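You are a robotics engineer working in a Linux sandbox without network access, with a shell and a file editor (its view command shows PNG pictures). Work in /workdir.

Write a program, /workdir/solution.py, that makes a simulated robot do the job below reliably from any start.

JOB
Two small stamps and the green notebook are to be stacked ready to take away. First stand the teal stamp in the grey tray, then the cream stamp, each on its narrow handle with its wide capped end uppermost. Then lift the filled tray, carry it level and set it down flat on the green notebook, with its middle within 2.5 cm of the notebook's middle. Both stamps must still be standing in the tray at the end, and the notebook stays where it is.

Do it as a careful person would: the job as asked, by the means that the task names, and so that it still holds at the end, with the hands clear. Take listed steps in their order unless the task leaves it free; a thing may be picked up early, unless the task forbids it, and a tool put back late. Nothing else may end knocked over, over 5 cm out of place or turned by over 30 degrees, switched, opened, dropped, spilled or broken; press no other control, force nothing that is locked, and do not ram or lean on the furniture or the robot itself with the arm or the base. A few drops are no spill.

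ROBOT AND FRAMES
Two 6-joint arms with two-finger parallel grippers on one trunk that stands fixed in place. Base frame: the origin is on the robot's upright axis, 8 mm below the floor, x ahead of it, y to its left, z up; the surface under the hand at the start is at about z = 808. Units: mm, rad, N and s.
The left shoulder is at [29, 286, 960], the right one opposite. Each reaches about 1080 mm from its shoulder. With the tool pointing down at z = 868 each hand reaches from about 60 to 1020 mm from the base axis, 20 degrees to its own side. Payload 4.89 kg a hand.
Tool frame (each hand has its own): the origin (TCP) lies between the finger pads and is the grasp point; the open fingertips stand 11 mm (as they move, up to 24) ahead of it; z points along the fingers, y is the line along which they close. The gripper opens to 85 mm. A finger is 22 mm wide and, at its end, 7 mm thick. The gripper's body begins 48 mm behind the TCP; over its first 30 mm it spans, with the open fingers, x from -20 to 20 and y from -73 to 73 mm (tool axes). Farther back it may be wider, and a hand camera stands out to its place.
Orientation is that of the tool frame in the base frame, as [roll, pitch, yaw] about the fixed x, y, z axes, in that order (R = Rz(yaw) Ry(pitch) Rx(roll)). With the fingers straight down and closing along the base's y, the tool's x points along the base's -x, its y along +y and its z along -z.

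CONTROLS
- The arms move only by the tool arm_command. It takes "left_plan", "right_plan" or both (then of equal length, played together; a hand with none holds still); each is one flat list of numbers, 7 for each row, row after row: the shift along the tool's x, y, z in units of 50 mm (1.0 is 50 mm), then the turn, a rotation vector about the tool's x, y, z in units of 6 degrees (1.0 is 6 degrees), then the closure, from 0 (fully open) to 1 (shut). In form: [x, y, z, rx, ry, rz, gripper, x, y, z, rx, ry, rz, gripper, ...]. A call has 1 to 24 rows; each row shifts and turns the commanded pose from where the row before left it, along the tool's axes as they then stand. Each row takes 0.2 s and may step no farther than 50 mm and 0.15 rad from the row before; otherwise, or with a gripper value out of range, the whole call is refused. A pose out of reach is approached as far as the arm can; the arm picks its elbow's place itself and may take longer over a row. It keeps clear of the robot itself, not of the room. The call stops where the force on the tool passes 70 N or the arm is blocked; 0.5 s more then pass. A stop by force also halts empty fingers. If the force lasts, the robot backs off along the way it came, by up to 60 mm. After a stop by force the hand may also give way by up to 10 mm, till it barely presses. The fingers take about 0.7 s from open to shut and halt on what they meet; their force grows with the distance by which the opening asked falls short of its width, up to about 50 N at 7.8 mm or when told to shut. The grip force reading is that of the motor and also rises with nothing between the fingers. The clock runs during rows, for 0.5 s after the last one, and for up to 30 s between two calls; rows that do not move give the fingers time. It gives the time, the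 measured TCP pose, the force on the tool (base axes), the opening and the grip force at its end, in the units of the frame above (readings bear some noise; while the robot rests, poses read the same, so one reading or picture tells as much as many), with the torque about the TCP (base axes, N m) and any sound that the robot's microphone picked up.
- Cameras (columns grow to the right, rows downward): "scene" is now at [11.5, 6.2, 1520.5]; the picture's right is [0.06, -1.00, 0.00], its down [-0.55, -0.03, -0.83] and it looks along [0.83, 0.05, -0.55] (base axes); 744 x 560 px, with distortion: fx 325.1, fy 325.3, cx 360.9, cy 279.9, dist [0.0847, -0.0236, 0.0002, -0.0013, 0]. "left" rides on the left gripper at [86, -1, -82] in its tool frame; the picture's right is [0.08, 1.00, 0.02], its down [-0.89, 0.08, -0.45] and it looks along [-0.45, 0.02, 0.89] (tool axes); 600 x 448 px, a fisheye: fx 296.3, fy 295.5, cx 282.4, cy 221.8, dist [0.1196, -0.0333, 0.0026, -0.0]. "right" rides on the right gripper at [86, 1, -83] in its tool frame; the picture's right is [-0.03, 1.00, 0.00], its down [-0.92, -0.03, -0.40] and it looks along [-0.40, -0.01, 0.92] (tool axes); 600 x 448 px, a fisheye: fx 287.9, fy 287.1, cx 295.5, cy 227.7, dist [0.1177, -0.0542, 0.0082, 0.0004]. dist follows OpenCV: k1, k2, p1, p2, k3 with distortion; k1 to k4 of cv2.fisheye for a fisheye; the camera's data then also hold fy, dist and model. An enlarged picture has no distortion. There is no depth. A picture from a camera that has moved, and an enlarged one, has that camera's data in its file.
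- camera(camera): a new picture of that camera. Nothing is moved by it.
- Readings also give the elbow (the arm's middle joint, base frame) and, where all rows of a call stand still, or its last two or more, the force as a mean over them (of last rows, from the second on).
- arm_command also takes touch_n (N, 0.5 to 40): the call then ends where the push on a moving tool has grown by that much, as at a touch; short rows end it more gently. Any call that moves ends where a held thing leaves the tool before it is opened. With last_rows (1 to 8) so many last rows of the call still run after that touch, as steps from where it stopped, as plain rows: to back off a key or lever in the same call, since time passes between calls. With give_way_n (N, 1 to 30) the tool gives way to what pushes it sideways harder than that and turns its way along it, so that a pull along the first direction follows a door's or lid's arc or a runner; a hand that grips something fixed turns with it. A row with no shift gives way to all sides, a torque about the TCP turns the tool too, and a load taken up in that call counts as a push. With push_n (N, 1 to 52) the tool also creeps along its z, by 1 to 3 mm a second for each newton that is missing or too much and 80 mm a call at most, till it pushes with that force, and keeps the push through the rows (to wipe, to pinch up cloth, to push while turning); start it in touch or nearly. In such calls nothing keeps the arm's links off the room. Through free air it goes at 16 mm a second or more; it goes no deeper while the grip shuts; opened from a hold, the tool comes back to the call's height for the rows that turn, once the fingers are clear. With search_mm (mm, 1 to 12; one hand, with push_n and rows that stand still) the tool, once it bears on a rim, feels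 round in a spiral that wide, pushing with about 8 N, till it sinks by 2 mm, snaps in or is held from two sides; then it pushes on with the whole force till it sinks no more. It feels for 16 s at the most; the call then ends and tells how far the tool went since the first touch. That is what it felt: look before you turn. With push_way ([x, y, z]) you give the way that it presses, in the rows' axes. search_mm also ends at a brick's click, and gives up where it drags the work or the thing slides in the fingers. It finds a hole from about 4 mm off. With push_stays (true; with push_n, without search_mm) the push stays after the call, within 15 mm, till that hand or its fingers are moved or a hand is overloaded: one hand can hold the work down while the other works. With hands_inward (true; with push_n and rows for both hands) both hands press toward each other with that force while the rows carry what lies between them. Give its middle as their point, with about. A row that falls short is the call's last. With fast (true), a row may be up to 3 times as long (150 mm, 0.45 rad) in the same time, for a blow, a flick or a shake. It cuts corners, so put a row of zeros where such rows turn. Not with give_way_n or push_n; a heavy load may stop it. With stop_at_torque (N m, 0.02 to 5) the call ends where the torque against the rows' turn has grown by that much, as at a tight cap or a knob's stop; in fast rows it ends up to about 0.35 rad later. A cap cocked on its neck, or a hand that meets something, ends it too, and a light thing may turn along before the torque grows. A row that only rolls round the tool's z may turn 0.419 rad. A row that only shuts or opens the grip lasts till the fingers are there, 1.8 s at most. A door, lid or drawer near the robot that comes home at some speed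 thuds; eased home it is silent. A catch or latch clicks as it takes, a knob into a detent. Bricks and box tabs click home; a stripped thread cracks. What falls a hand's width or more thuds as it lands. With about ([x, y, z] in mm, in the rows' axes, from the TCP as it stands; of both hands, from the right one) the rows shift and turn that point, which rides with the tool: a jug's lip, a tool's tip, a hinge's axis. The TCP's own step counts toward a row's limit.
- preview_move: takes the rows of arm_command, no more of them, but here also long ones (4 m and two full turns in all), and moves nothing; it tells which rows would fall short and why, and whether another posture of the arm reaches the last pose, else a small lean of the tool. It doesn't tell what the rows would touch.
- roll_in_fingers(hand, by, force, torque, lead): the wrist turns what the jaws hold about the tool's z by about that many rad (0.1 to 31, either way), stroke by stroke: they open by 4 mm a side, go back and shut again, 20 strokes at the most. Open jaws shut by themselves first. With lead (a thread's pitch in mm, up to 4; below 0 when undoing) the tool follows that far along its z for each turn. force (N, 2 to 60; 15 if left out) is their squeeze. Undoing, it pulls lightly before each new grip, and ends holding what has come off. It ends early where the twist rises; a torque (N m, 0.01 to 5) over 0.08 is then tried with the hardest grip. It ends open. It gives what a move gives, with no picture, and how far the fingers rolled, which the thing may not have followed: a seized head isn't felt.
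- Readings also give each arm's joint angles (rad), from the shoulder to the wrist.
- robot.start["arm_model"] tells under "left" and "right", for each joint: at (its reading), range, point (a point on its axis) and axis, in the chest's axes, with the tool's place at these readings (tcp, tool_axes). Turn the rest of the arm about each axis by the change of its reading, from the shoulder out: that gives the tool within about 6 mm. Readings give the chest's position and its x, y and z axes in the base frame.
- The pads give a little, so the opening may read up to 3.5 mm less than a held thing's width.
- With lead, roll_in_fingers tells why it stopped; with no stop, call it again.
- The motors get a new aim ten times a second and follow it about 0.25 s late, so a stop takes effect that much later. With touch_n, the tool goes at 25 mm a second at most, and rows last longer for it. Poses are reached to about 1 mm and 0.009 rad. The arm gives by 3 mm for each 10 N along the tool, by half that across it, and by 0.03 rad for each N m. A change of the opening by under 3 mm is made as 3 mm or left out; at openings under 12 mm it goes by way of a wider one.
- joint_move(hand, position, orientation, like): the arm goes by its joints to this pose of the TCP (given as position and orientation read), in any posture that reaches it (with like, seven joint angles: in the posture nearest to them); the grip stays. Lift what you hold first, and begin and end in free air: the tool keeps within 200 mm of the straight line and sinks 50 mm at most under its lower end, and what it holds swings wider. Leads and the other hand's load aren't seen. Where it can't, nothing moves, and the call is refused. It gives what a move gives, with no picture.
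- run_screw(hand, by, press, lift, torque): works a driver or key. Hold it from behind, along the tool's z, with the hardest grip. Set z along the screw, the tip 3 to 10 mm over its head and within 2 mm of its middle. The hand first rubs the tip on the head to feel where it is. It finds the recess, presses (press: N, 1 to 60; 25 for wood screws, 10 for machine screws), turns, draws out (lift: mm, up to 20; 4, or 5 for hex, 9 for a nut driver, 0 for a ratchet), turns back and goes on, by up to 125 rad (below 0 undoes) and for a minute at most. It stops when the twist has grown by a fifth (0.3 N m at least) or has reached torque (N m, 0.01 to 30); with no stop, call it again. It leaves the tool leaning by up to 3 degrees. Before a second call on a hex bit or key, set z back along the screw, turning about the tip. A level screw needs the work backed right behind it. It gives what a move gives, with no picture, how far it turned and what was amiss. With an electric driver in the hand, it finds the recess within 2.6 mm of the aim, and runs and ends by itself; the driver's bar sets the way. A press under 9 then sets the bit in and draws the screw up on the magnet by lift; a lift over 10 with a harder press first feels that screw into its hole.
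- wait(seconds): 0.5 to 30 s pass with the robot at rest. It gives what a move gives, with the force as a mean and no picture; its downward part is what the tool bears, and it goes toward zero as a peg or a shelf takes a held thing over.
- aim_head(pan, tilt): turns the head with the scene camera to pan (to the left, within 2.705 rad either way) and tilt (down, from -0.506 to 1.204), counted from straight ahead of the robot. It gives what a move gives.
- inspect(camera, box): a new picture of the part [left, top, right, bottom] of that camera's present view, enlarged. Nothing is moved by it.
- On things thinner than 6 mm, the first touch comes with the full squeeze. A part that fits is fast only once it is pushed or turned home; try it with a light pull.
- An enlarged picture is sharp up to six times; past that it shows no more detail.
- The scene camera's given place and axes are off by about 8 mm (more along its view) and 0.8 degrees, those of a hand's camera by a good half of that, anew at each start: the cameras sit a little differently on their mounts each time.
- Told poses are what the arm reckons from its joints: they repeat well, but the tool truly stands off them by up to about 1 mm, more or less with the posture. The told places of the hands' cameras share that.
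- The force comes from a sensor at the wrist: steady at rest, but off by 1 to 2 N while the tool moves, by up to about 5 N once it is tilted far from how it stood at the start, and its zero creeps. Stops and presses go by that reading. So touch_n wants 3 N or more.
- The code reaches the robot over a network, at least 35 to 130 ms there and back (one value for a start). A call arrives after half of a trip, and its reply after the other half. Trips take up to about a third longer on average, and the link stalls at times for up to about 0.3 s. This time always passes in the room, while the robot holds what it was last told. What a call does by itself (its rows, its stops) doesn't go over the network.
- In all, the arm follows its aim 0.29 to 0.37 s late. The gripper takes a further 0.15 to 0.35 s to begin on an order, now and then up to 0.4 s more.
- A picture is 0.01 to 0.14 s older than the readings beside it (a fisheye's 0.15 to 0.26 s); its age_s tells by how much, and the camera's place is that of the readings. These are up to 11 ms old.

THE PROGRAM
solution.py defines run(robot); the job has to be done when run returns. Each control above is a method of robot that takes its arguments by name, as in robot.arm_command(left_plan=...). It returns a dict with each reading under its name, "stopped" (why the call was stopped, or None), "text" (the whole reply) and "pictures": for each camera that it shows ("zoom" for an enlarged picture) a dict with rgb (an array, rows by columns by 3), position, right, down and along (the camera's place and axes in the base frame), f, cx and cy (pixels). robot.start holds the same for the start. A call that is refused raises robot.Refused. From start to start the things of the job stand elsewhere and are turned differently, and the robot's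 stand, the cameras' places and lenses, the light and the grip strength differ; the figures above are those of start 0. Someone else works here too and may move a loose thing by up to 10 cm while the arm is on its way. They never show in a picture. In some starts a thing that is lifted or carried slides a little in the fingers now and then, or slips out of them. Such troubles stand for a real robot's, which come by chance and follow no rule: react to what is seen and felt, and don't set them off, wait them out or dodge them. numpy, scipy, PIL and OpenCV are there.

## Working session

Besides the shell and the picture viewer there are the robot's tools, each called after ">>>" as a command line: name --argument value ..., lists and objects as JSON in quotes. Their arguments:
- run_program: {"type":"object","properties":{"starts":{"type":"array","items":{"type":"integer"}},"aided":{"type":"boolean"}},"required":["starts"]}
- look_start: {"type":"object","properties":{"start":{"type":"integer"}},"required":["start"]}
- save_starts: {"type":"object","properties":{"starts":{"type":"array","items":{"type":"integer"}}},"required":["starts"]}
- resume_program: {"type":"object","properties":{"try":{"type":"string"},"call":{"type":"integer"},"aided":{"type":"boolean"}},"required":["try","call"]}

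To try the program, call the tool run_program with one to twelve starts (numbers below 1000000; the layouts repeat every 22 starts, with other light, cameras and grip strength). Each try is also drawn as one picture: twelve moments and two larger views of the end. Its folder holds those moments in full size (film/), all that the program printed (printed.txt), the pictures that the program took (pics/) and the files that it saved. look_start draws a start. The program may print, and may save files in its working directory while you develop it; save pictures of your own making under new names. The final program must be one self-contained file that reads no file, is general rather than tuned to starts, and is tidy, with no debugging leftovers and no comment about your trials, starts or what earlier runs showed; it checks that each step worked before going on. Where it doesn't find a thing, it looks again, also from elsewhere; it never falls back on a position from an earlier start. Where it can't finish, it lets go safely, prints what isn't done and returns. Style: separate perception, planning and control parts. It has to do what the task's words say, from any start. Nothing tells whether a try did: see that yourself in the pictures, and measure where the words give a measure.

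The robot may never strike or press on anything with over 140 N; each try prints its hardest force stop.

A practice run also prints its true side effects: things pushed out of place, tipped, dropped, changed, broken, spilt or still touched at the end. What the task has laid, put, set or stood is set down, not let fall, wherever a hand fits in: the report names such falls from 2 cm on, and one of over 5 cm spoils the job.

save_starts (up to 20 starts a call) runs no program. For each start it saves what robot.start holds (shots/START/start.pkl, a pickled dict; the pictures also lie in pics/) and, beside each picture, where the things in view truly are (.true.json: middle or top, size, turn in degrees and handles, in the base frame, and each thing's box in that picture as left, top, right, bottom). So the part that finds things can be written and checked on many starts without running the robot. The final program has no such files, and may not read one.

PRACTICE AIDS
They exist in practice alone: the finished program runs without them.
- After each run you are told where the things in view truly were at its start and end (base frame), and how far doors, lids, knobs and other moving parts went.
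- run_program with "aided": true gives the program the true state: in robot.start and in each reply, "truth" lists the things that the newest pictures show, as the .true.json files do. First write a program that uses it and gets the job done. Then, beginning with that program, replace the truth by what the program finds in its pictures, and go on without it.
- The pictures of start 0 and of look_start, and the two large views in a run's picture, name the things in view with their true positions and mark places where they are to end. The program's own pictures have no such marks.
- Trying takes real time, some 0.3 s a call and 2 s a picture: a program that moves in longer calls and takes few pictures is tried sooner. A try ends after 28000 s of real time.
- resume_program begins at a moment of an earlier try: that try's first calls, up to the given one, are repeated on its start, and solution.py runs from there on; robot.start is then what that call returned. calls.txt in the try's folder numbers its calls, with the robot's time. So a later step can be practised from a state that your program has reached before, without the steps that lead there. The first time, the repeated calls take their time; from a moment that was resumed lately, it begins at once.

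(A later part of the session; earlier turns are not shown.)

View /workdir/my/seq_020_start17725.png

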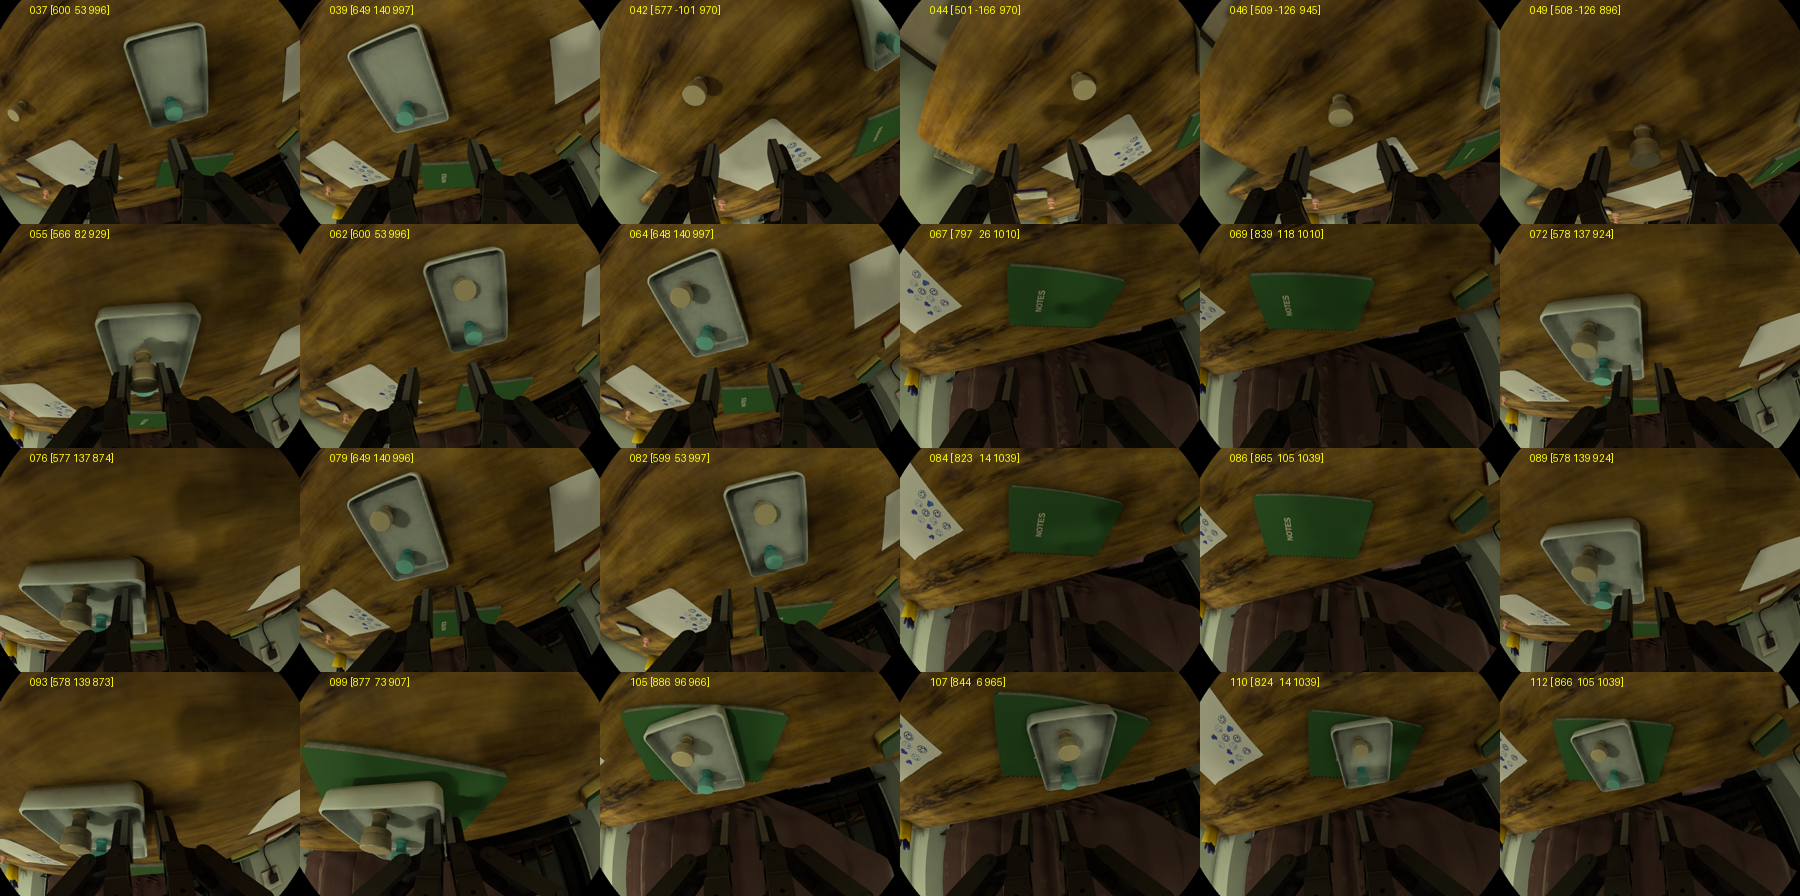

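View /workdir/my/seq_020_start9340.png

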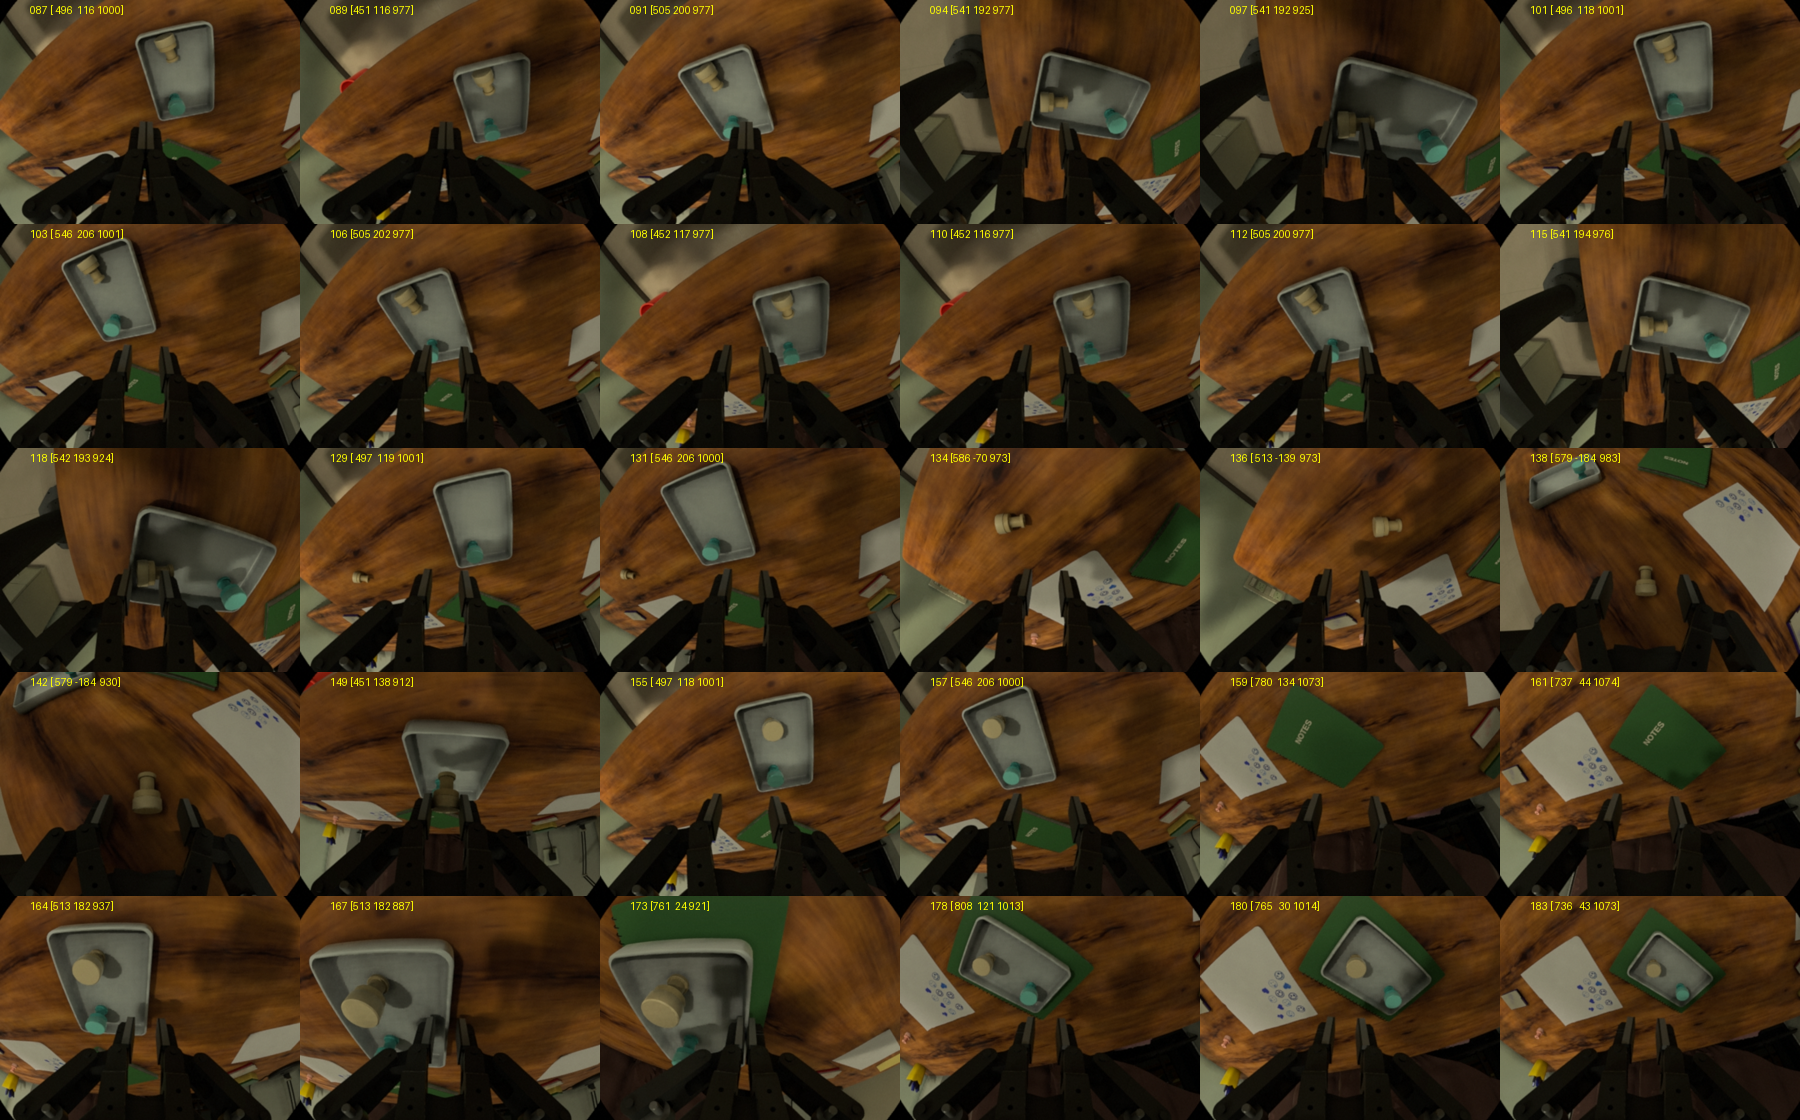

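>>> run_program --starts '[22000,44001,66002,88004,110005,132006,154008,176010,198011,220017,242018,264021]'

```text
start 22000: the program ran to its end; ended at 138 s after 79 calls; force stops 0; side effects: none; picture: runs/021_start22000/film.png
truly, at the start (base frame, mm): teal stamp middle [664.0, -119.0, 824.0], turned -97.0 degrees; grey stamp tray top [677.0, 102.0, 812.0], turned -110.0 degrees; cream stamp middle [637.0, -223.0, 824.0], turned -94.0 degrees; grey stamp tray middle [677.0, 102.0, 819.0], turned -110.0 degrees; green notebook middle [939.0, 26.0, 814.0], turned -147.0 degrees; cream stamp cap middle [637.0, -223.0, 838.0], turned -94.0 degrees; teal stamp cap middle [664.0, -119.0, 838.0], turned -97.0 degrees; stamped sheet middle [855.0, -316.0, 808.0], its own corners [[770.0, -199.0, 810.0], [741.0, -410.0, 808.0], [944.0, -435.0, 811.0], [968.0, -222.0, 808.0]], 100% lying open; violet ink pad lid middle [777.0, -536.0, 820.0], turned to -0.0 degrees (shut 0.0, open 178.0); violet ink pad middle [776.0, -537.0, 813.0], turned -142.0 degrees
truly, at the end (base frame, mm): teal stamp middle [968.0, 6.0, 841.0], turned -84.0 degrees; grey stamp tray top [937.0, 26.0, 825.0], turned -109.0 degrees; cream stamp middle [901.0, 30.0, 841.0], turned -74.0 degrees; grey stamp tray middle [937.0, 26.0, 832.0], turned -109.0 degrees; green notebook middle [939.0, 26.0, 814.0], turned -147.0 degrees
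truly, parts that move: violet ink pad lid turns from 0 (shut) to 178 (open) degrees: -0 at the start, -0 to -0 on the way, -0 at the end; red ink pad lid turns from 0 (shut) to 178 (open) degrees: -0 at the start, -0 to -0 on the way, -0 at the end

start 44001: the program ran to its end; ended at 146 s after 81 calls; force stops 0; side effects: none; picture: runs/021_start44001/film.png
truly, at the start (base frame, mm): teal stamp middle [599.0, -83.0, 822.0], turned -85.0 degrees; grey stamp tray top [802.0, 132.0, 810.0], turned -82.0 degrees; cream stamp middle [600.0, -174.0, 822.0], turned -116.0 degrees; grey stamp tray middle [802.0, 132.0, 817.0], turned -82.0 degrees; green notebook middle [1005.0, 39.0, 813.0], turned -105.0 degrees; cream stamp cap middle [600.0, -174.0, 836.0], turned -116.0 degrees; teal stamp cap middle [599.0, -83.0, 836.0], turned -85.0 degrees; stamped sheet middle [792.0, -273.0, 807.0], its own corners [[709.0, -155.0, 809.0], [676.0, -365.0, 807.0], [879.0, -395.0, 810.0], [907.0, -182.0, 807.0]], 100% lying open; blank white sheet middle [852.0, 397.0, 807.0], its own corners [[785.0, 507.0, 809.0], [771.0, 297.0, 810.0], [919.0, 288.0, 807.0], [932.0, 498.0, 807.0]], 100% lying open; violet ink pad lid middle [745.0, -531.0, 818.0], turned to -0.0 degrees (shut 0.0, open 178.0); violet ink pad middle [744.0, -532.0, 812.0], turned -149.0 degrees
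truly, at the end (base frame, mm): teal stamp middle [1037.0, 23.0, 839.0], turned -67.0 degrees; grey stamp tray top [1002.0, 38.0, 823.0], turned -104.0 degrees; cream stamp middle [967.0, 39.0, 839.0], turned -92.0 degrees; grey stamp tray middle [1002.0, 38.0, 830.0], turned -104.0 degrees; green notebook middle [1005.0, 39.0, 813.0], turned -105.0 degrees
truly, parts that move: violet ink pad lid turns from 0 (shut) to 178 (open) degrees: -0 at the start, -0 to -0 on the way, -0 at the end; red ink pad lid turns from 0 (shut) to 178 (open) degrees: -0 at the start, -0 to -0 on the way, -0 at the end

start 66002: the program ran to its end; ended at 161 s after 81 calls; force stops 0; side effects: none; picture: runs/021_start66002/film.png
truly, at the start (base frame, mm): teal stamp middle [624.0, -47.0, 810.0], turned -102.0 degrees; grey stamp tray top [532.0, 245.0, 798.0], turned -81.0 degrees; cream stamp middle [628.0, -125.0, 810.0], turned -74.0 degrees; grey stamp tray middle [532.0, 245.0, 805.0], turned -81.0 degrees; green notebook middle [909.0, 36.0, 801.0], turned 112.0 degrees; cream stamp cap middle [628.0, -125.0, 824.0], turned -74.0 degrees; blank white sheet middle [776.0, 479.0, 795.0], its own corners [[689.0, 573.0, 797.0], [716.0, 365.0, 798.0], [863.0, 384.0, 794.0], [835.0, 592.0, 794.0]], 100% lying open; teal stamp cap middle [624.0, -47.0, 824.0], turned -102.0 degrees; red ink pad lid middle [911.0, 525.0, 806.0], turned to -0.0 degrees (shut 0.0, open 178.0); red ink pad middle [912.0, 525.0, 799.0], turned -54.0 degrees; yellow slip middle [733.0, 706.0, 795.0], its own corners [[680.0, 780.0, 797.0], [681.0, 632.0, 794.0], [786.0, 633.0, 798.0], [785.0, 781.0, 794.0]], 100% lying open; stamped sheet middle [846.0, -191.0,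 795.0], its own corners [[742.0, -91.0, 797.0], [750.0, -303.0, 794.0], [954.0, -293.0, 798.0], [941.0, -79.0, 794.0]], 100% lying open
truly, at the end (base frame, mm): teal stamp middle [944.0, 46.0, 827.0], turned -51.0 degrees; grey stamp tray top [908.0, 40.0, 811.0], turned -68.0 degrees; cream stamp middle [877.0, 20.0, 827.0], turned -19.0 degrees; grey stamp tray middle [908.0, 40.0, 818.0], turned -68.0 degrees; green notebook middle [909.0, 36.0, 801.0], turned 112.0 degrees
truly, parts that move: red ink pad lid turns from 0 (shut) to 178 (open) degrees: -0 at the start, -0 to -0 on the way, -0 at the end; violet ink pad lid turns from 0 (shut) to 178 (open) degrees: -0 at the start, -0 to -0 on the way, -0 at the end

start 88004: the program ran to its end; ended at 140 s after 78 calls; force stops 0; side effects: none; picture: runs/021_start88004/film.png
truly, at the start (base frame, mm): teal stamp middle [649.0, -6.0, 813.0], turned -84.0 degrees; grey stamp tray top [650.0, 100.0, 801.0], turned -95.0 degrees; cream stamp middle [673.0, -121.0, 813.0], turned -70.0 degrees; grey stamp tray middle [650.0, 100.0, 808.0], turned -95.0 degrees; green notebook middle [893.0, 90.0, 803.0], turned -13.0 degrees; cream stamp cap middle [673.0, -121.0, 827.0], turned -70.0 degrees; blank white sheet middle [799.0, 511.0, 797.0], its own corners [[708.0, 602.0, 800.0], [743.0, 395.0, 801.0], [889.0, 419.0, 797.0], [854.0, 626.0, 797.0]], 100% lying open; teal stamp cap middle [649.0, -6.0, 827.0], turned -84.0 degrees; stamped sheet middle [893.0, -156.0, 797.0], its own corners [[786.0, -60.0, 799.0], [802.0, -272.0, 797.0], [1005.0, -254.0, 800.0], [984.0, -41.0, 797.0]], 100% lying open; red ink pad lid middle [955.0, 583.0, 809.0], turned to -0.0 degrees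 (shut 0.0, open 178.0); red ink pad middle [954.0, 582.0, 802.0], turned -128.0 degrees; violet ink pad lid middle [923.0, -394.0, 809.0], turned to -0.0 degrees (shut 0.0, open 178.0)
truly, at the end (base frame, mm): teal stamp middle [929.0, 104.0, 830.0], turned -18.0 degrees; grey stamp tray top [896.0, 89.0, 814.0], turned -49.0 degrees; cream stamp middle [874.0, 58.0, 830.0], turned 3.0 degrees; grey stamp tray middle [896.0, 89.0, 821.0], turned -49.0 degrees; green notebook middle [893.0, 90.0, 803.0], turned -13.0 degrees
truly, parts that move: red ink pad lid turns from 0 (shut) to 178 (open) degrees: -0 at the start, -0 to -0 on the way, -0 at the end; violet ink pad lid turns from 0 (shut) to 178 (open) degrees: -0 at the start, -0 to -0 on the way, -0 at the end

start 110005: the program ran to its end; ended at 146 s after 80 calls; force stops 0; side effects: none; picture: runs/021_start110005/film.png
truly, at the start (base frame, mm): teal stamp middle [685.0, 4.0, 819.0], turned -106.0 degrees; grey stamp tray top [752.0, 225.0, 807.0], turned -99.0 degrees; cream stamp middle [682.0, -107.0, 819.0], turned -84.0 degrees; grey stamp tray middle [752.0, 225.0, 814.0], turned -99.0 degrees; green notebook middle [843.0, 65.0, 809.0], turned -73.0 degrees; blank white sheet middle [850.0, 500.0, 803.0], its own corners [[765.0, 596.0, 806.0], [789.0, 388.0, 807.0], [936.0, 404.0, 803.0], [912.0, 613.0, 803.0]], 100% lying open; cream stamp cap middle [682.0, -107.0, 833.0], turned -84.0 degrees; teal stamp cap middle [685.0, 4.0, 833.0], turned -106.0 degrees; red ink pad lid middle [1016.0, 527.0, 815.0], turned to -0.0 degrees (shut 0.0, open 178.0); red ink pad middle [1016.0, 526.0, 808.0], turned -88.0 degrees; yellow slip middle [812.0, 728.0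, 803.0], its own corners [[760.0, 803.0, 806.0], [758.0, 655.0, 803.0], [863.0, 654.0, 806.0], [865.0, 802.0, 803.0]], 100% lying open
truly, at the end (base frame, mm): teal stamp middle [882.0, 65.0, 836.0], turned -65.0 degrees; grey stamp tray top [845.0, 62.0, 820.0], turned -73.0 degrees; cream stamp middle [813.0, 44.0, 836.0], turned -36.0 degrees; grey stamp tray middle [845.0, 62.0, 827.0], turned -73.0 degrees; green notebook middle [843.0, 65.0, 809.0], turned -73.0 degrees
truly, parts that move: red ink pad lid turns from 0 (shut) to 178 (open) degrees: -0 at the start, -0 to -0 on the way, -0 at the end; violet ink pad lid turns from 0 (shut) to 178 (open) degrees: -0 at the start, -0 to -0 on the way, -0 at the end

start 132006: the program ran to its end; ended at 144 s after 79 calls; force stops 0; side effects: none; picture: runs/021_start132006/film.png
truly, at the start (base frame, mm): teal stamp middle [633.0, -18.0, 809.0], turned -92.0 degrees; grey stamp tray top [766.0, 220.0, 797.0], turned -69.0 degrees; cream stamp middle [629.0, -125.0, 809.0], turned -103.0 degrees; grey stamp tray middle [766.0, 220.0, 804.0], turned -69.0 degrees; green notebook middle [987.0, 163.0, 800.0], turned 3.0 degrees; cream stamp cap middle [629.0, -125.0, 823.0], turned -103.0 degrees; blank white sheet middle [776.0, 496.0, 794.0], its own corners [[688.0, 590.0, 796.0], [717.0, 382.0, 797.0], [864.0, 403.0, 793.0], [834.0, 610.0, 793.0]], 100% lying open; violet ink pad lid middle [850.0, -342.0, 805.0], turned to -0.0 degrees (shut 0.0, open 178.0); violet ink pad middle [851.0, -343.0, 798.0], turned -32.0 degrees; red ink pad lid middle [935.0, 466.0, 805.0], turned to -0.0 degrees (shut 0.0, open 178.0); teal stamp cap middle [633.0, -18.0, 823.0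], turned -92.0 degrees; red ink pad middle [936.0, 465.0, 798.0], turned -79.0 degrees; stamped sheet middle [853.0, -173.0, 794.0], its own corners [[748.0, -74.0, 796.0], [757.0, -286.0, 793.0], [962.0, -274.0, 797.0], [947.0, -60.0, 793.0]], 100% lying open; pink stamp middle [944.0, -403.0, 812.0], turned -29.0 degrees; pink stamp cap middle [944.0, -403.0, 798.0], turned -29.0 degrees; sponge middle [1048.0, 492.0, 810.0]
truly, at the end (base frame, mm): teal stamp middle [1027.0, 170.0, 826.0], turned -44.0 degrees; grey stamp tray top [991.0, 164.0, 810.0], turned -69.0 degrees; cream stamp middle [960.0, 144.0, 826.0], turned -48.0 degrees; grey stamp tray middle [991.0, 164.0, 817.0], turned -69.0 degrees; green notebook middle [987.0, 163.0, 800.0], turned 3.0 degrees
truly, parts that move: violet ink pad lid turns from 0 (shut) to 178 (open) degrees: -0 at the start, -0 to -0 on the way, -0 at the end; red ink pad lid turns from 0 (shut) to 178 (open) degrees: -0 at the start, -0 to -0 on the way, -0 at the end

start 154008: the program ran to its end; ended at 138 s after 79 calls; force stops 0; side effects: none; picture: runs/021_start154008/film.png
truly, at the start (base frame, mm): teal stamp middle [647.0, -80.0, 818.0], turned -74.0 degrees; grey stamp tray top [584.0, 69.0, 806.0], turned -95.0 degrees; cream stamp middle [664.0, -189.0, 818.0], turned -89.0 degrees; grey stamp tray middle [584.0, 69.0, 813.0], turned -95.0 degrees; green notebook middle [787.0, 43.0, 809.0], turned 94.0 degrees; cream stamp cap middle [664.0, -189.0, 832.0], turned -89.0 degrees; teal stamp cap middle [647.0, -80.0, 832.0], turned -74.0 degrees; stamped sheet middle [877.0, -254.0, 803.0], its own corners [[779.0, -147.0, 805.0], [773.0, -360.0, 803.0], [978.0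, -363.0, 806.0], [979.0, -148.0, 803.0]], 100% lying open; violet ink pad lid middle [814.0, -493.0, 814.0], turned to -0.0 degrees (shut 0.0, open 178.0); violet ink pad middle [814.0, -494.0, 808.0], turned -96.0 degrees
truly, at the end (base frame, mm): teal stamp middle [824.0, 41.0, 835.0], turned -40.0 degrees; grey stamp tray top [788.0, 47.0, 819.0], turned -86.0 degrees; cream stamp middle [751.0, 36.0, 835.0], turned -49.0 degrees; grey stamp tray middle [788.0, 47.0, 826.0], turned -86.0 degrees; green notebook middle [787.0, 43.0, 809.0], turned 94.0 degrees
truly, parts that move: violet ink pad lid turns from 0 (shut) to 178 (open) degrees: -0 at the start, -0 to -0 on the way, -0 at the end; red ink pad lid turns from 0 (shut) to 178 (open) degrees: -0 at the start, -0 to -0 on the way, -0 at the end

start 176010: the program ran to its end; ended at 321 s after 182 calls; force stops 0; side effects: none; picture: runs/021_start176010/film.png
truly, at the start (base frame, mm): teal stamp middle [656.0, 10.0, 806.0], turned -90.0 degrees; grey stamp tray top [603.0, 240.0, 794.0], turned -100.0 degrees; cream stamp middle [653.0, -92.0, 806.0], turned -95.0 degrees; grey stamp tray middle [603.0, 240.0, 801.0], turned -100.0 degrees; green notebook middle [994.0, 208.0, 797.0], turned 126.0 degrees; cream stamp cap middle [653.0, -92.0, 820.0], turned -95.0 degrees; teal stamp cap middle [656.0, 10.0, 820.0], turned -90.0 degrees; stamped sheet middle [873.0, -166.0, 790.0], its own corners [[774.0, -61.0, 793.0], [772.0, -274.0, 790.0], [976.0, -273.0, 794.0], [973.0, -58.0, 790.0]], 100% lying open
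truly, at the end (base frame, mm): teal stamp middle [1038.0, 203.0, 823.0], turned -37.0 degrees; grey stamp tray top [993.0, 210.0, 807.0], turned -54.0 degrees; cream stamp middle [966.0, 180.0, 823.0], turned 54.0 degrees; grey stamp tray middle [993.0, 210.0, 814.0], turned -54.0 degrees; green notebook middle [994.0, 208.0, 797.0], turned 126.0 degrees
truly, parts that move: violet ink pad lid turns from 0 (shut) to 178 (open) degrees: -0 at the start, -0 to -0 on the way, -0 at the end; red ink pad lid turns from 0 (shut) to 178 (open) degrees: -0 at the start, -0 to -0 on the way, -0 at the end
Trying again to set the filled tray on the notebook: it slipped out of the fingers.
Trying again to set the filled tray on the notebook: it slipped out of the fingers.
Trying again to set the filled tray on the notebook: it slipped out of the fingers.

start 198011: the program ran to its end; ended at 153 s after 82 calls; force stops 0; side effects: none; picture: runs/021_start198011/film.png
truly, at the start (base frame, mm): teal stamp middle [627.0, 2.0, 819.0], turned -88.0 degrees; grey stamp tray top [849.0, 298.0, 807.0], turned -68.0 degrees; cream stamp middle [633.0, -108.0, 819.0], turned -85.0 degrees; grey stamp tray middle [849.0, 298.0, 814.0], turned -68.0 degrees; green notebook middle [884.0, 118.0, 810.0], turned -164.0 degrees; cream stamp cap middle [633.0, -108.0, 833.0], turned -85.0 degrees; teal stamp cap middle [627.0, 2.0, 833.0], turned -88.0 degrees; stamped sheet middle [853.0, -155.0, 804.0], its own corners [[747.0, -57.0, 806.0], [759.0, -269.0, 804.0], [963.0, -255.0, 807.0], [946.0, -41.0, 804.0]], 100% lying open; violet ink pad lid middle [869.0, -374.0, 815.0], turned to -0.0 degrees (shut 0.0, open 178.0); violet ink pad middle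 [869.0, -375.0, 808.0], turned -119.0 degrees
truly, at the end (base frame, mm): teal stamp middle [901.0, 148.0, 836.0], turned 6.0 degrees; grey stamp tray top [881.0, 118.0, 820.0], turned -22.0 degrees; cream stamp middle [875.0, 83.0, 836.0], turned 16.0 degrees; grey stamp tray middle [881.0, 118.0, 827.0], turned -22.0 degrees; green notebook middle [884.0, 118.0, 810.0], turned -164.0 degrees
truly, parts that move: violet ink pad lid turns from 0 (shut) to 178 (open) degrees: -0 at the start, -0 to -0 on the way, -0 at the end; red ink pad lid turns from 0 (shut) to 178 (open) degrees: -0 at the start, -0 to -0 on the way, -0 at the end; desk lamp switch slides from 0 (shut) to 2 (open) mm: -0 at the start, -0 to -0 on the way, -0 at the end

start 220017: the program ran to its end; ended at 143 s after 79 calls; force stops 0; side effects: none; picture: runs/021_start220017/film.png
truly, at the start (base frame, mm): teal stamp middle [638.0, -109.0, 820.0], turned -99.0 degrees; grey stamp tray top [600.0, 81.0, 808.0], turned -74.0 degrees; cream stamp middle [641.0, -202.0, 820.0], turned -100.0 degrees; grey stamp tray middle [600.0, 81.0, 815.0], turned -74.0 degrees; green notebook middle [928.0, 52.0, 810.0], turned 84.0 degrees; cream stamp cap middle [641.0, -202.0, 834.0], turned -100.0 degrees; teal stamp cap middle [638.0, -109.0, 834.0], turned -99.0 degrees; blank white sheet middle [856.0, 379.0, 804.0], its own corners [[780.0, 482.0, 807.0], [785.0, 273.0, 807.0], [933.0, 276.0, 804.0], [928.0, 486.0, 804.0]], 100% lying open; stamped sheet middle [854.0, -294.0, 804.0], its own corners [[761.0, -184.0, 806.0], [746.0, -396.0, 804.0], [950.0, -408.0, 807.0], [960.0, -193.0, 804.0]], 100% lying open; red ink pad lid middle [1007.0, 415.0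, 816.0], turned to -0.0 degrees (shut 0.0, open 178.0); red ink pad middle [1008.0, 415.0, 809.0], turned -62.0 degrees
truly, at the end (base frame, mm): teal stamp middle [964.0, 42.0, 837.0], turned -73.0 degrees; grey stamp tray top [930.0, 54.0, 821.0], turned -96.0 degrees; cream stamp middle [893.0, 51.0, 837.0], turned -69.0 degrees; grey stamp tray middle [930.0, 54.0, 828.0], turned -96.0 degrees; green notebook middle [928.0, 52.0, 810.0], turned 84.0 degrees
truly, parts that move: red ink pad lid turns from 0 (shut) to 178 (open) degrees: -0 at the start, -0 to -0 on the way, -0 at the end; violet ink pad lid turns from 0 (shut) to 178 (open) degrees: -0 at the start, -0 to -0 on the way, -0 at the end

start 242018: the program ran to its end; ended at 154 s after 81 calls; force stops 0; side effects: none; picture: runs/021_start242018/film.png
truly, at the start (base frame, mm): teal stamp middle [614.0, -54.0, 818.0], turned -79.0 degrees; grey stamp tray top [545.0, 271.0, 806.0], turned -95.0 degrees; cream stamp middle [617.0, -156.0, 818.0], turned -86.0 degrees; grey stamp tray middle [545.0, 271.0, 813.0], turned -95.0 degrees; green notebook middle [830.0, 0.0, 808.0], turned 1.0 degrees; cream stamp cap middle [617.0, -156.0, 832.0], turned -86.0 degrees; violet ink pad lid middle [757.0, -417.0, 814.0], turned to -0.0 degrees (shut 0.0, open 178.0); violet ink pad middle [756.0, -418.0, 807.0], turned -142.0 degrees; stamped sheet middle [826.0, -244.0, 802.0], its own corners [[733.0, -133.0, 804.0], [718.0, -345.0, 802.0], [923.0, -357.0, 805.0], [932.0, -142.0, 802.0]], 100% lying open; teal stamp cap middle [614.0, -54.0, 832.0], turned -79.0 degrees; pink stamp middle [893.0, -499.0, 821.0], turned -17.0 degrees; pink stamp cap middle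 [893.0, -499.0, 807.0], turned -17.0 degrees; blank white sheet middle [826.0, 430.0, 802.0], its own corners [[749.0, 533.0, 805.0], [754.0, 323.0, 805.0], [902.0, 327.0, 802.0], [897.0, 537.0, 802.0]], 100% lying open
truly, at the end (base frame, mm): teal stamp middle [849.0, -35.0, 835.0], turned -99.0 degrees; grey stamp tray top [834.0, -2.0, 819.0], turned -140.0 degrees; cream stamp middle [804.0, 21.0, 835.0], turned -99.0 degrees; grey stamp tray middle [834.0, -2.0, 826.0], turned -140.0 degrees; green notebook middle [830.0, 0.0, 808.0], turned 1.0 degrees
truly, parts that move: violet ink pad lid turns from 0 (shut) to 178 (open) degrees: -0 at the start, -0 to -0 on the way, -0 at the end; red ink pad lid turns from 0 (shut) to 178 (open) degrees: -0 at the start, -0 to -0 on the way, -0 at the end

start 264021: the program ran to its end; ended at 168 s after 100 calls; force stops 0; side effects: none; picture: runs/021_start264021/film.png
truly, at the start (base frame, mm): teal stamp middle [655.0, 7.0, 819.0], turned -88.0 degrees; grey stamp tray top [718.0, 214.0, 807.0], turned -78.0 degrees; cream stamp middle [660.0, -111.0, 819.0], turned -75.0 degrees; grey stamp tray middle [718.0, 214.0, 814.0], turned -78.0 degrees; green notebook middle [968.0, 181.0, 810.0], turned -177.0 degrees; cream stamp cap middle [660.0, -111.0, 833.0], turned -75.0 degrees; teal stamp cap middle [655.0, 7.0, 833.0], turned -88.0 degrees; blank white sheet middle [785.0, 520.0, 804.0], its own corners [[695.0, 612.0, 806.0], [729.0, 405.0, 807.0], [875.0, 428.0, 804.0], [841.0, 636.0, 804.0]], 100% lying open
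truly, at the end (base frame, mm): teal stamp middle [1015.0, 201.0, 836.0], turned -6.0 degrees; grey stamp tray top [965.0, 182.0, 820.0], turned -27.0 degrees; cream stamp middle [982.0, 139.0, 836.0], turned 12.0 degrees; grey stamp tray middle [965.0, 182.0, 827.0], turned -27.0 degrees; green notebook middle [968.0, 181.0, 810.0], turned -177.0 degrees
truly, parts that move: violet ink pad lid turns from 0 (shut) to 178 (open) degrees: -0 at the start, -0 to -0 on the way, -0 at the end; red ink pad lid turns from 0 (shut) to 178 (open) degrees: -0 at the start, -0 to -0 on the way, -0 at the end
Trying again to set the filled tray on the notebook: it slipped out of the fingers.
```

```bash
cd /workdir && python - <<'EOF'
import glob,json,numpy as np,os
from PIL import Image,ImageDraw
ds=sorted(glob.glob('runs/020_*')+glob.glob('runs/021_*'))
W,H=260,195
M=Image.new('RGB',(W*6,H*4))
for i,d in enumerate(ds):
    p=sorted(glob.glob(d+'/pics/*left.png'))[-3]
    im=Image.open(p).crop((80,0,520,330)).resize((W,H))
    ImageDraw.Draw(im).text((4,4),d.split('start')[1],fill='yellow')
    M.paste(im,((i%6)*W,(i//6)*H))
M.save('my/ends_020_021.png')
ps=sorted(glob.glob('runs/021_start176010/pics/*left.png'))[22::2][:24]+sorted(glob.glob('runs/021_start264021/pics/*left.png'))[22:34:2]
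M=Image.new('RGB',(W*6,H*((len(ps)+5)//6)))
for i,p in enumerate(ps):
    im=Image.open(p).resize((W,H))
    ImageDraw.Draw(im).text((30,4),p.split('start')[1].replace('/pics/',' ')[:-9],fill='yellow')
    M.paste(im,((i%6)*W,(i//6)*H))
M.save('my/seq_021.png')
EOF
cmp final.py solution.py && echo same; grep -nE "open\(|truth|pickle|\.save|imwrite|sleep|print\(" solution.py
```

```text
same
1182:                print(f"Trying again to {STEPS[name]}: {setback}.")
1310:        print(f"Stopping: {reason}.")
1315:        print(f"Not done: {STEPS[name]}.")
```

View /workdir/my/ends_020_021.png

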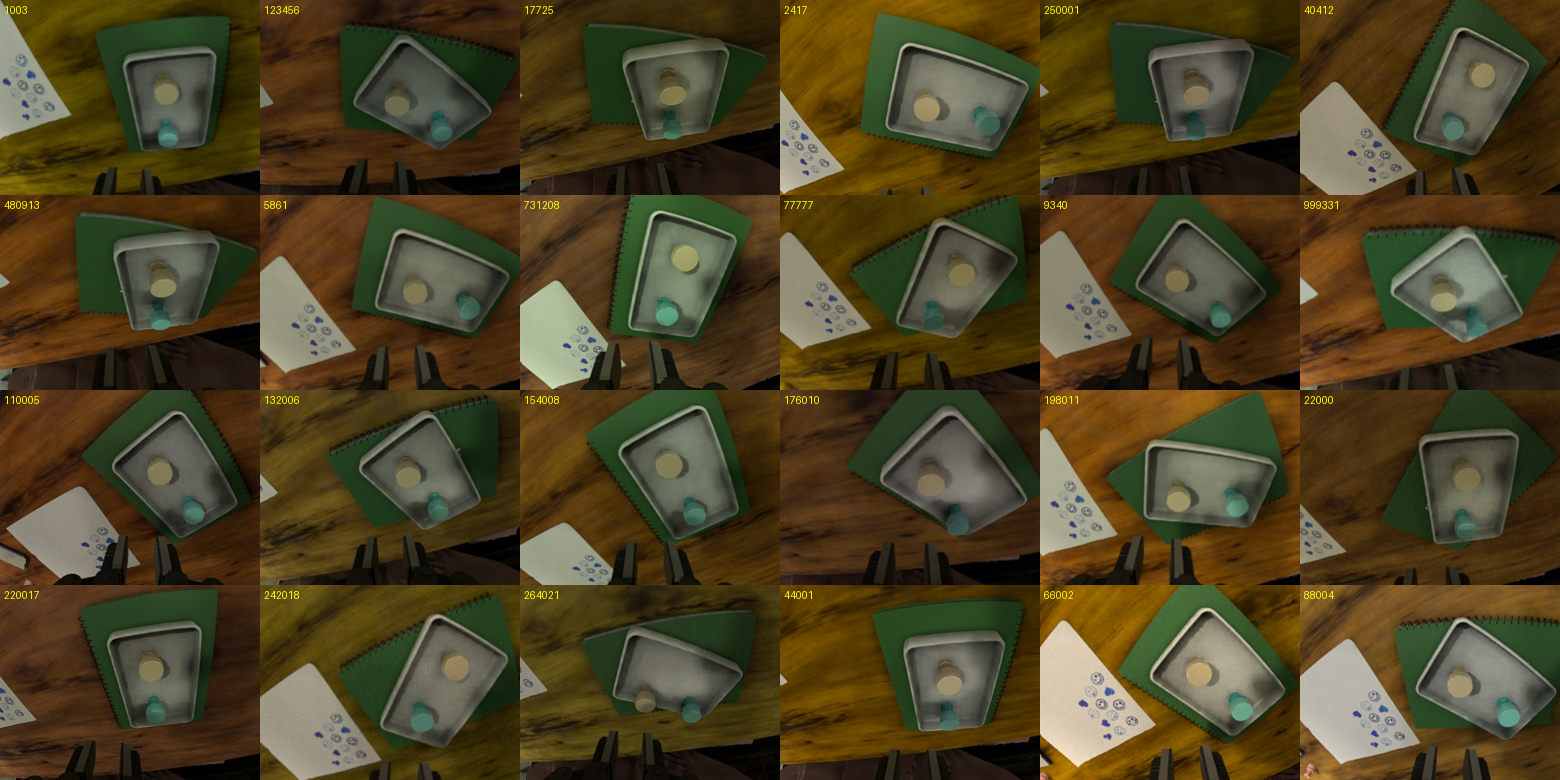

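View /workdir/my/seq_021.png

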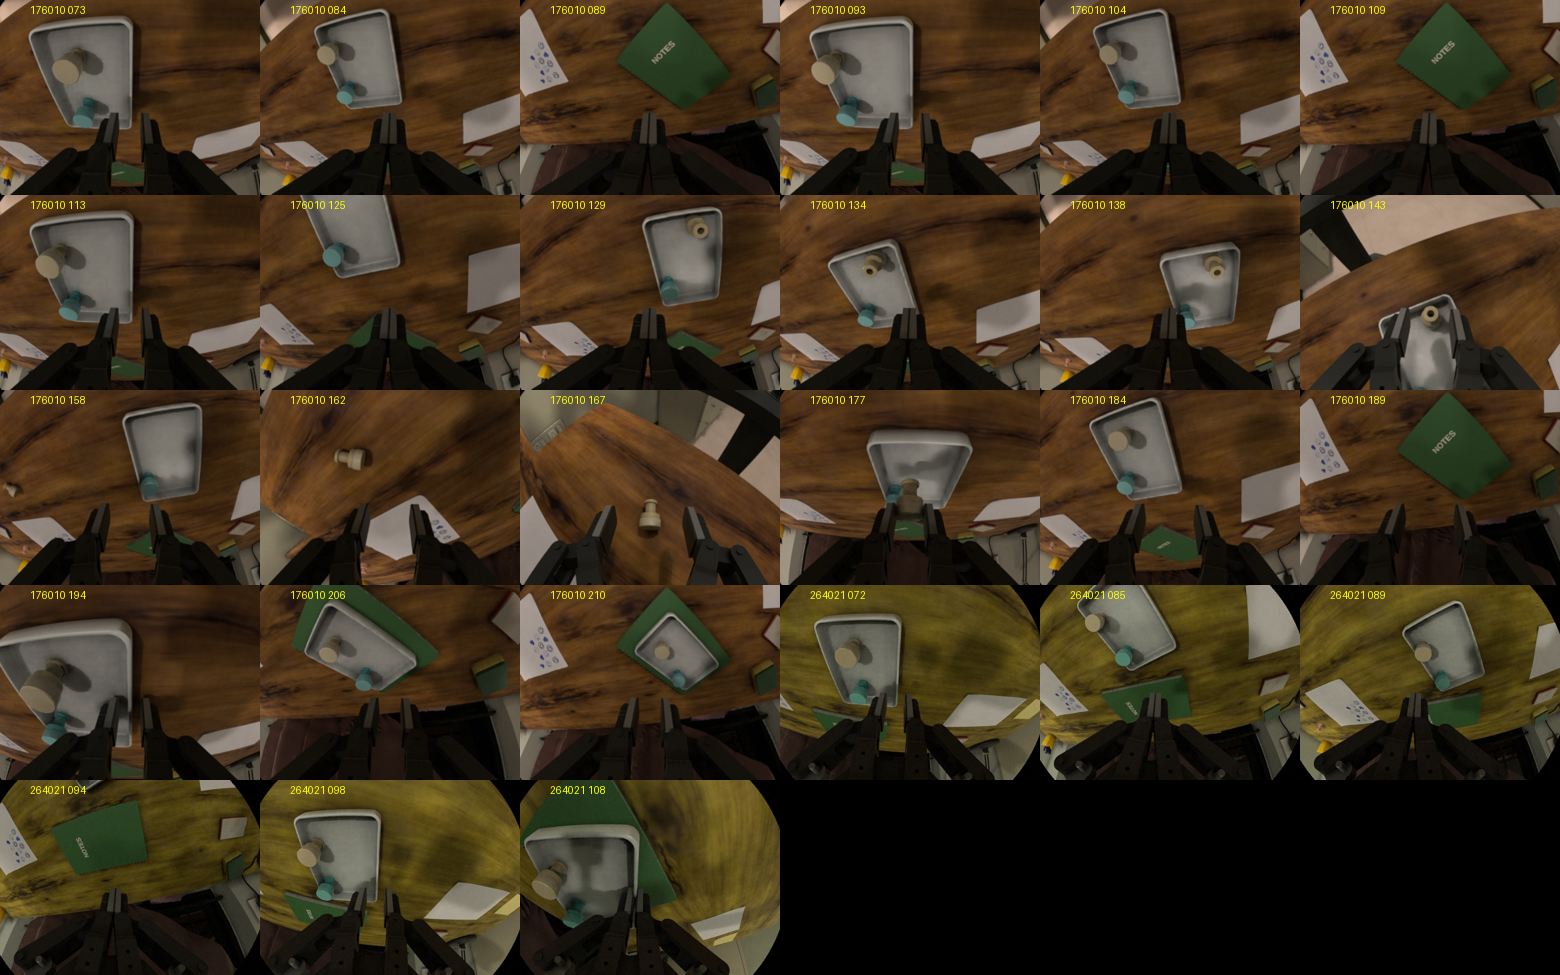

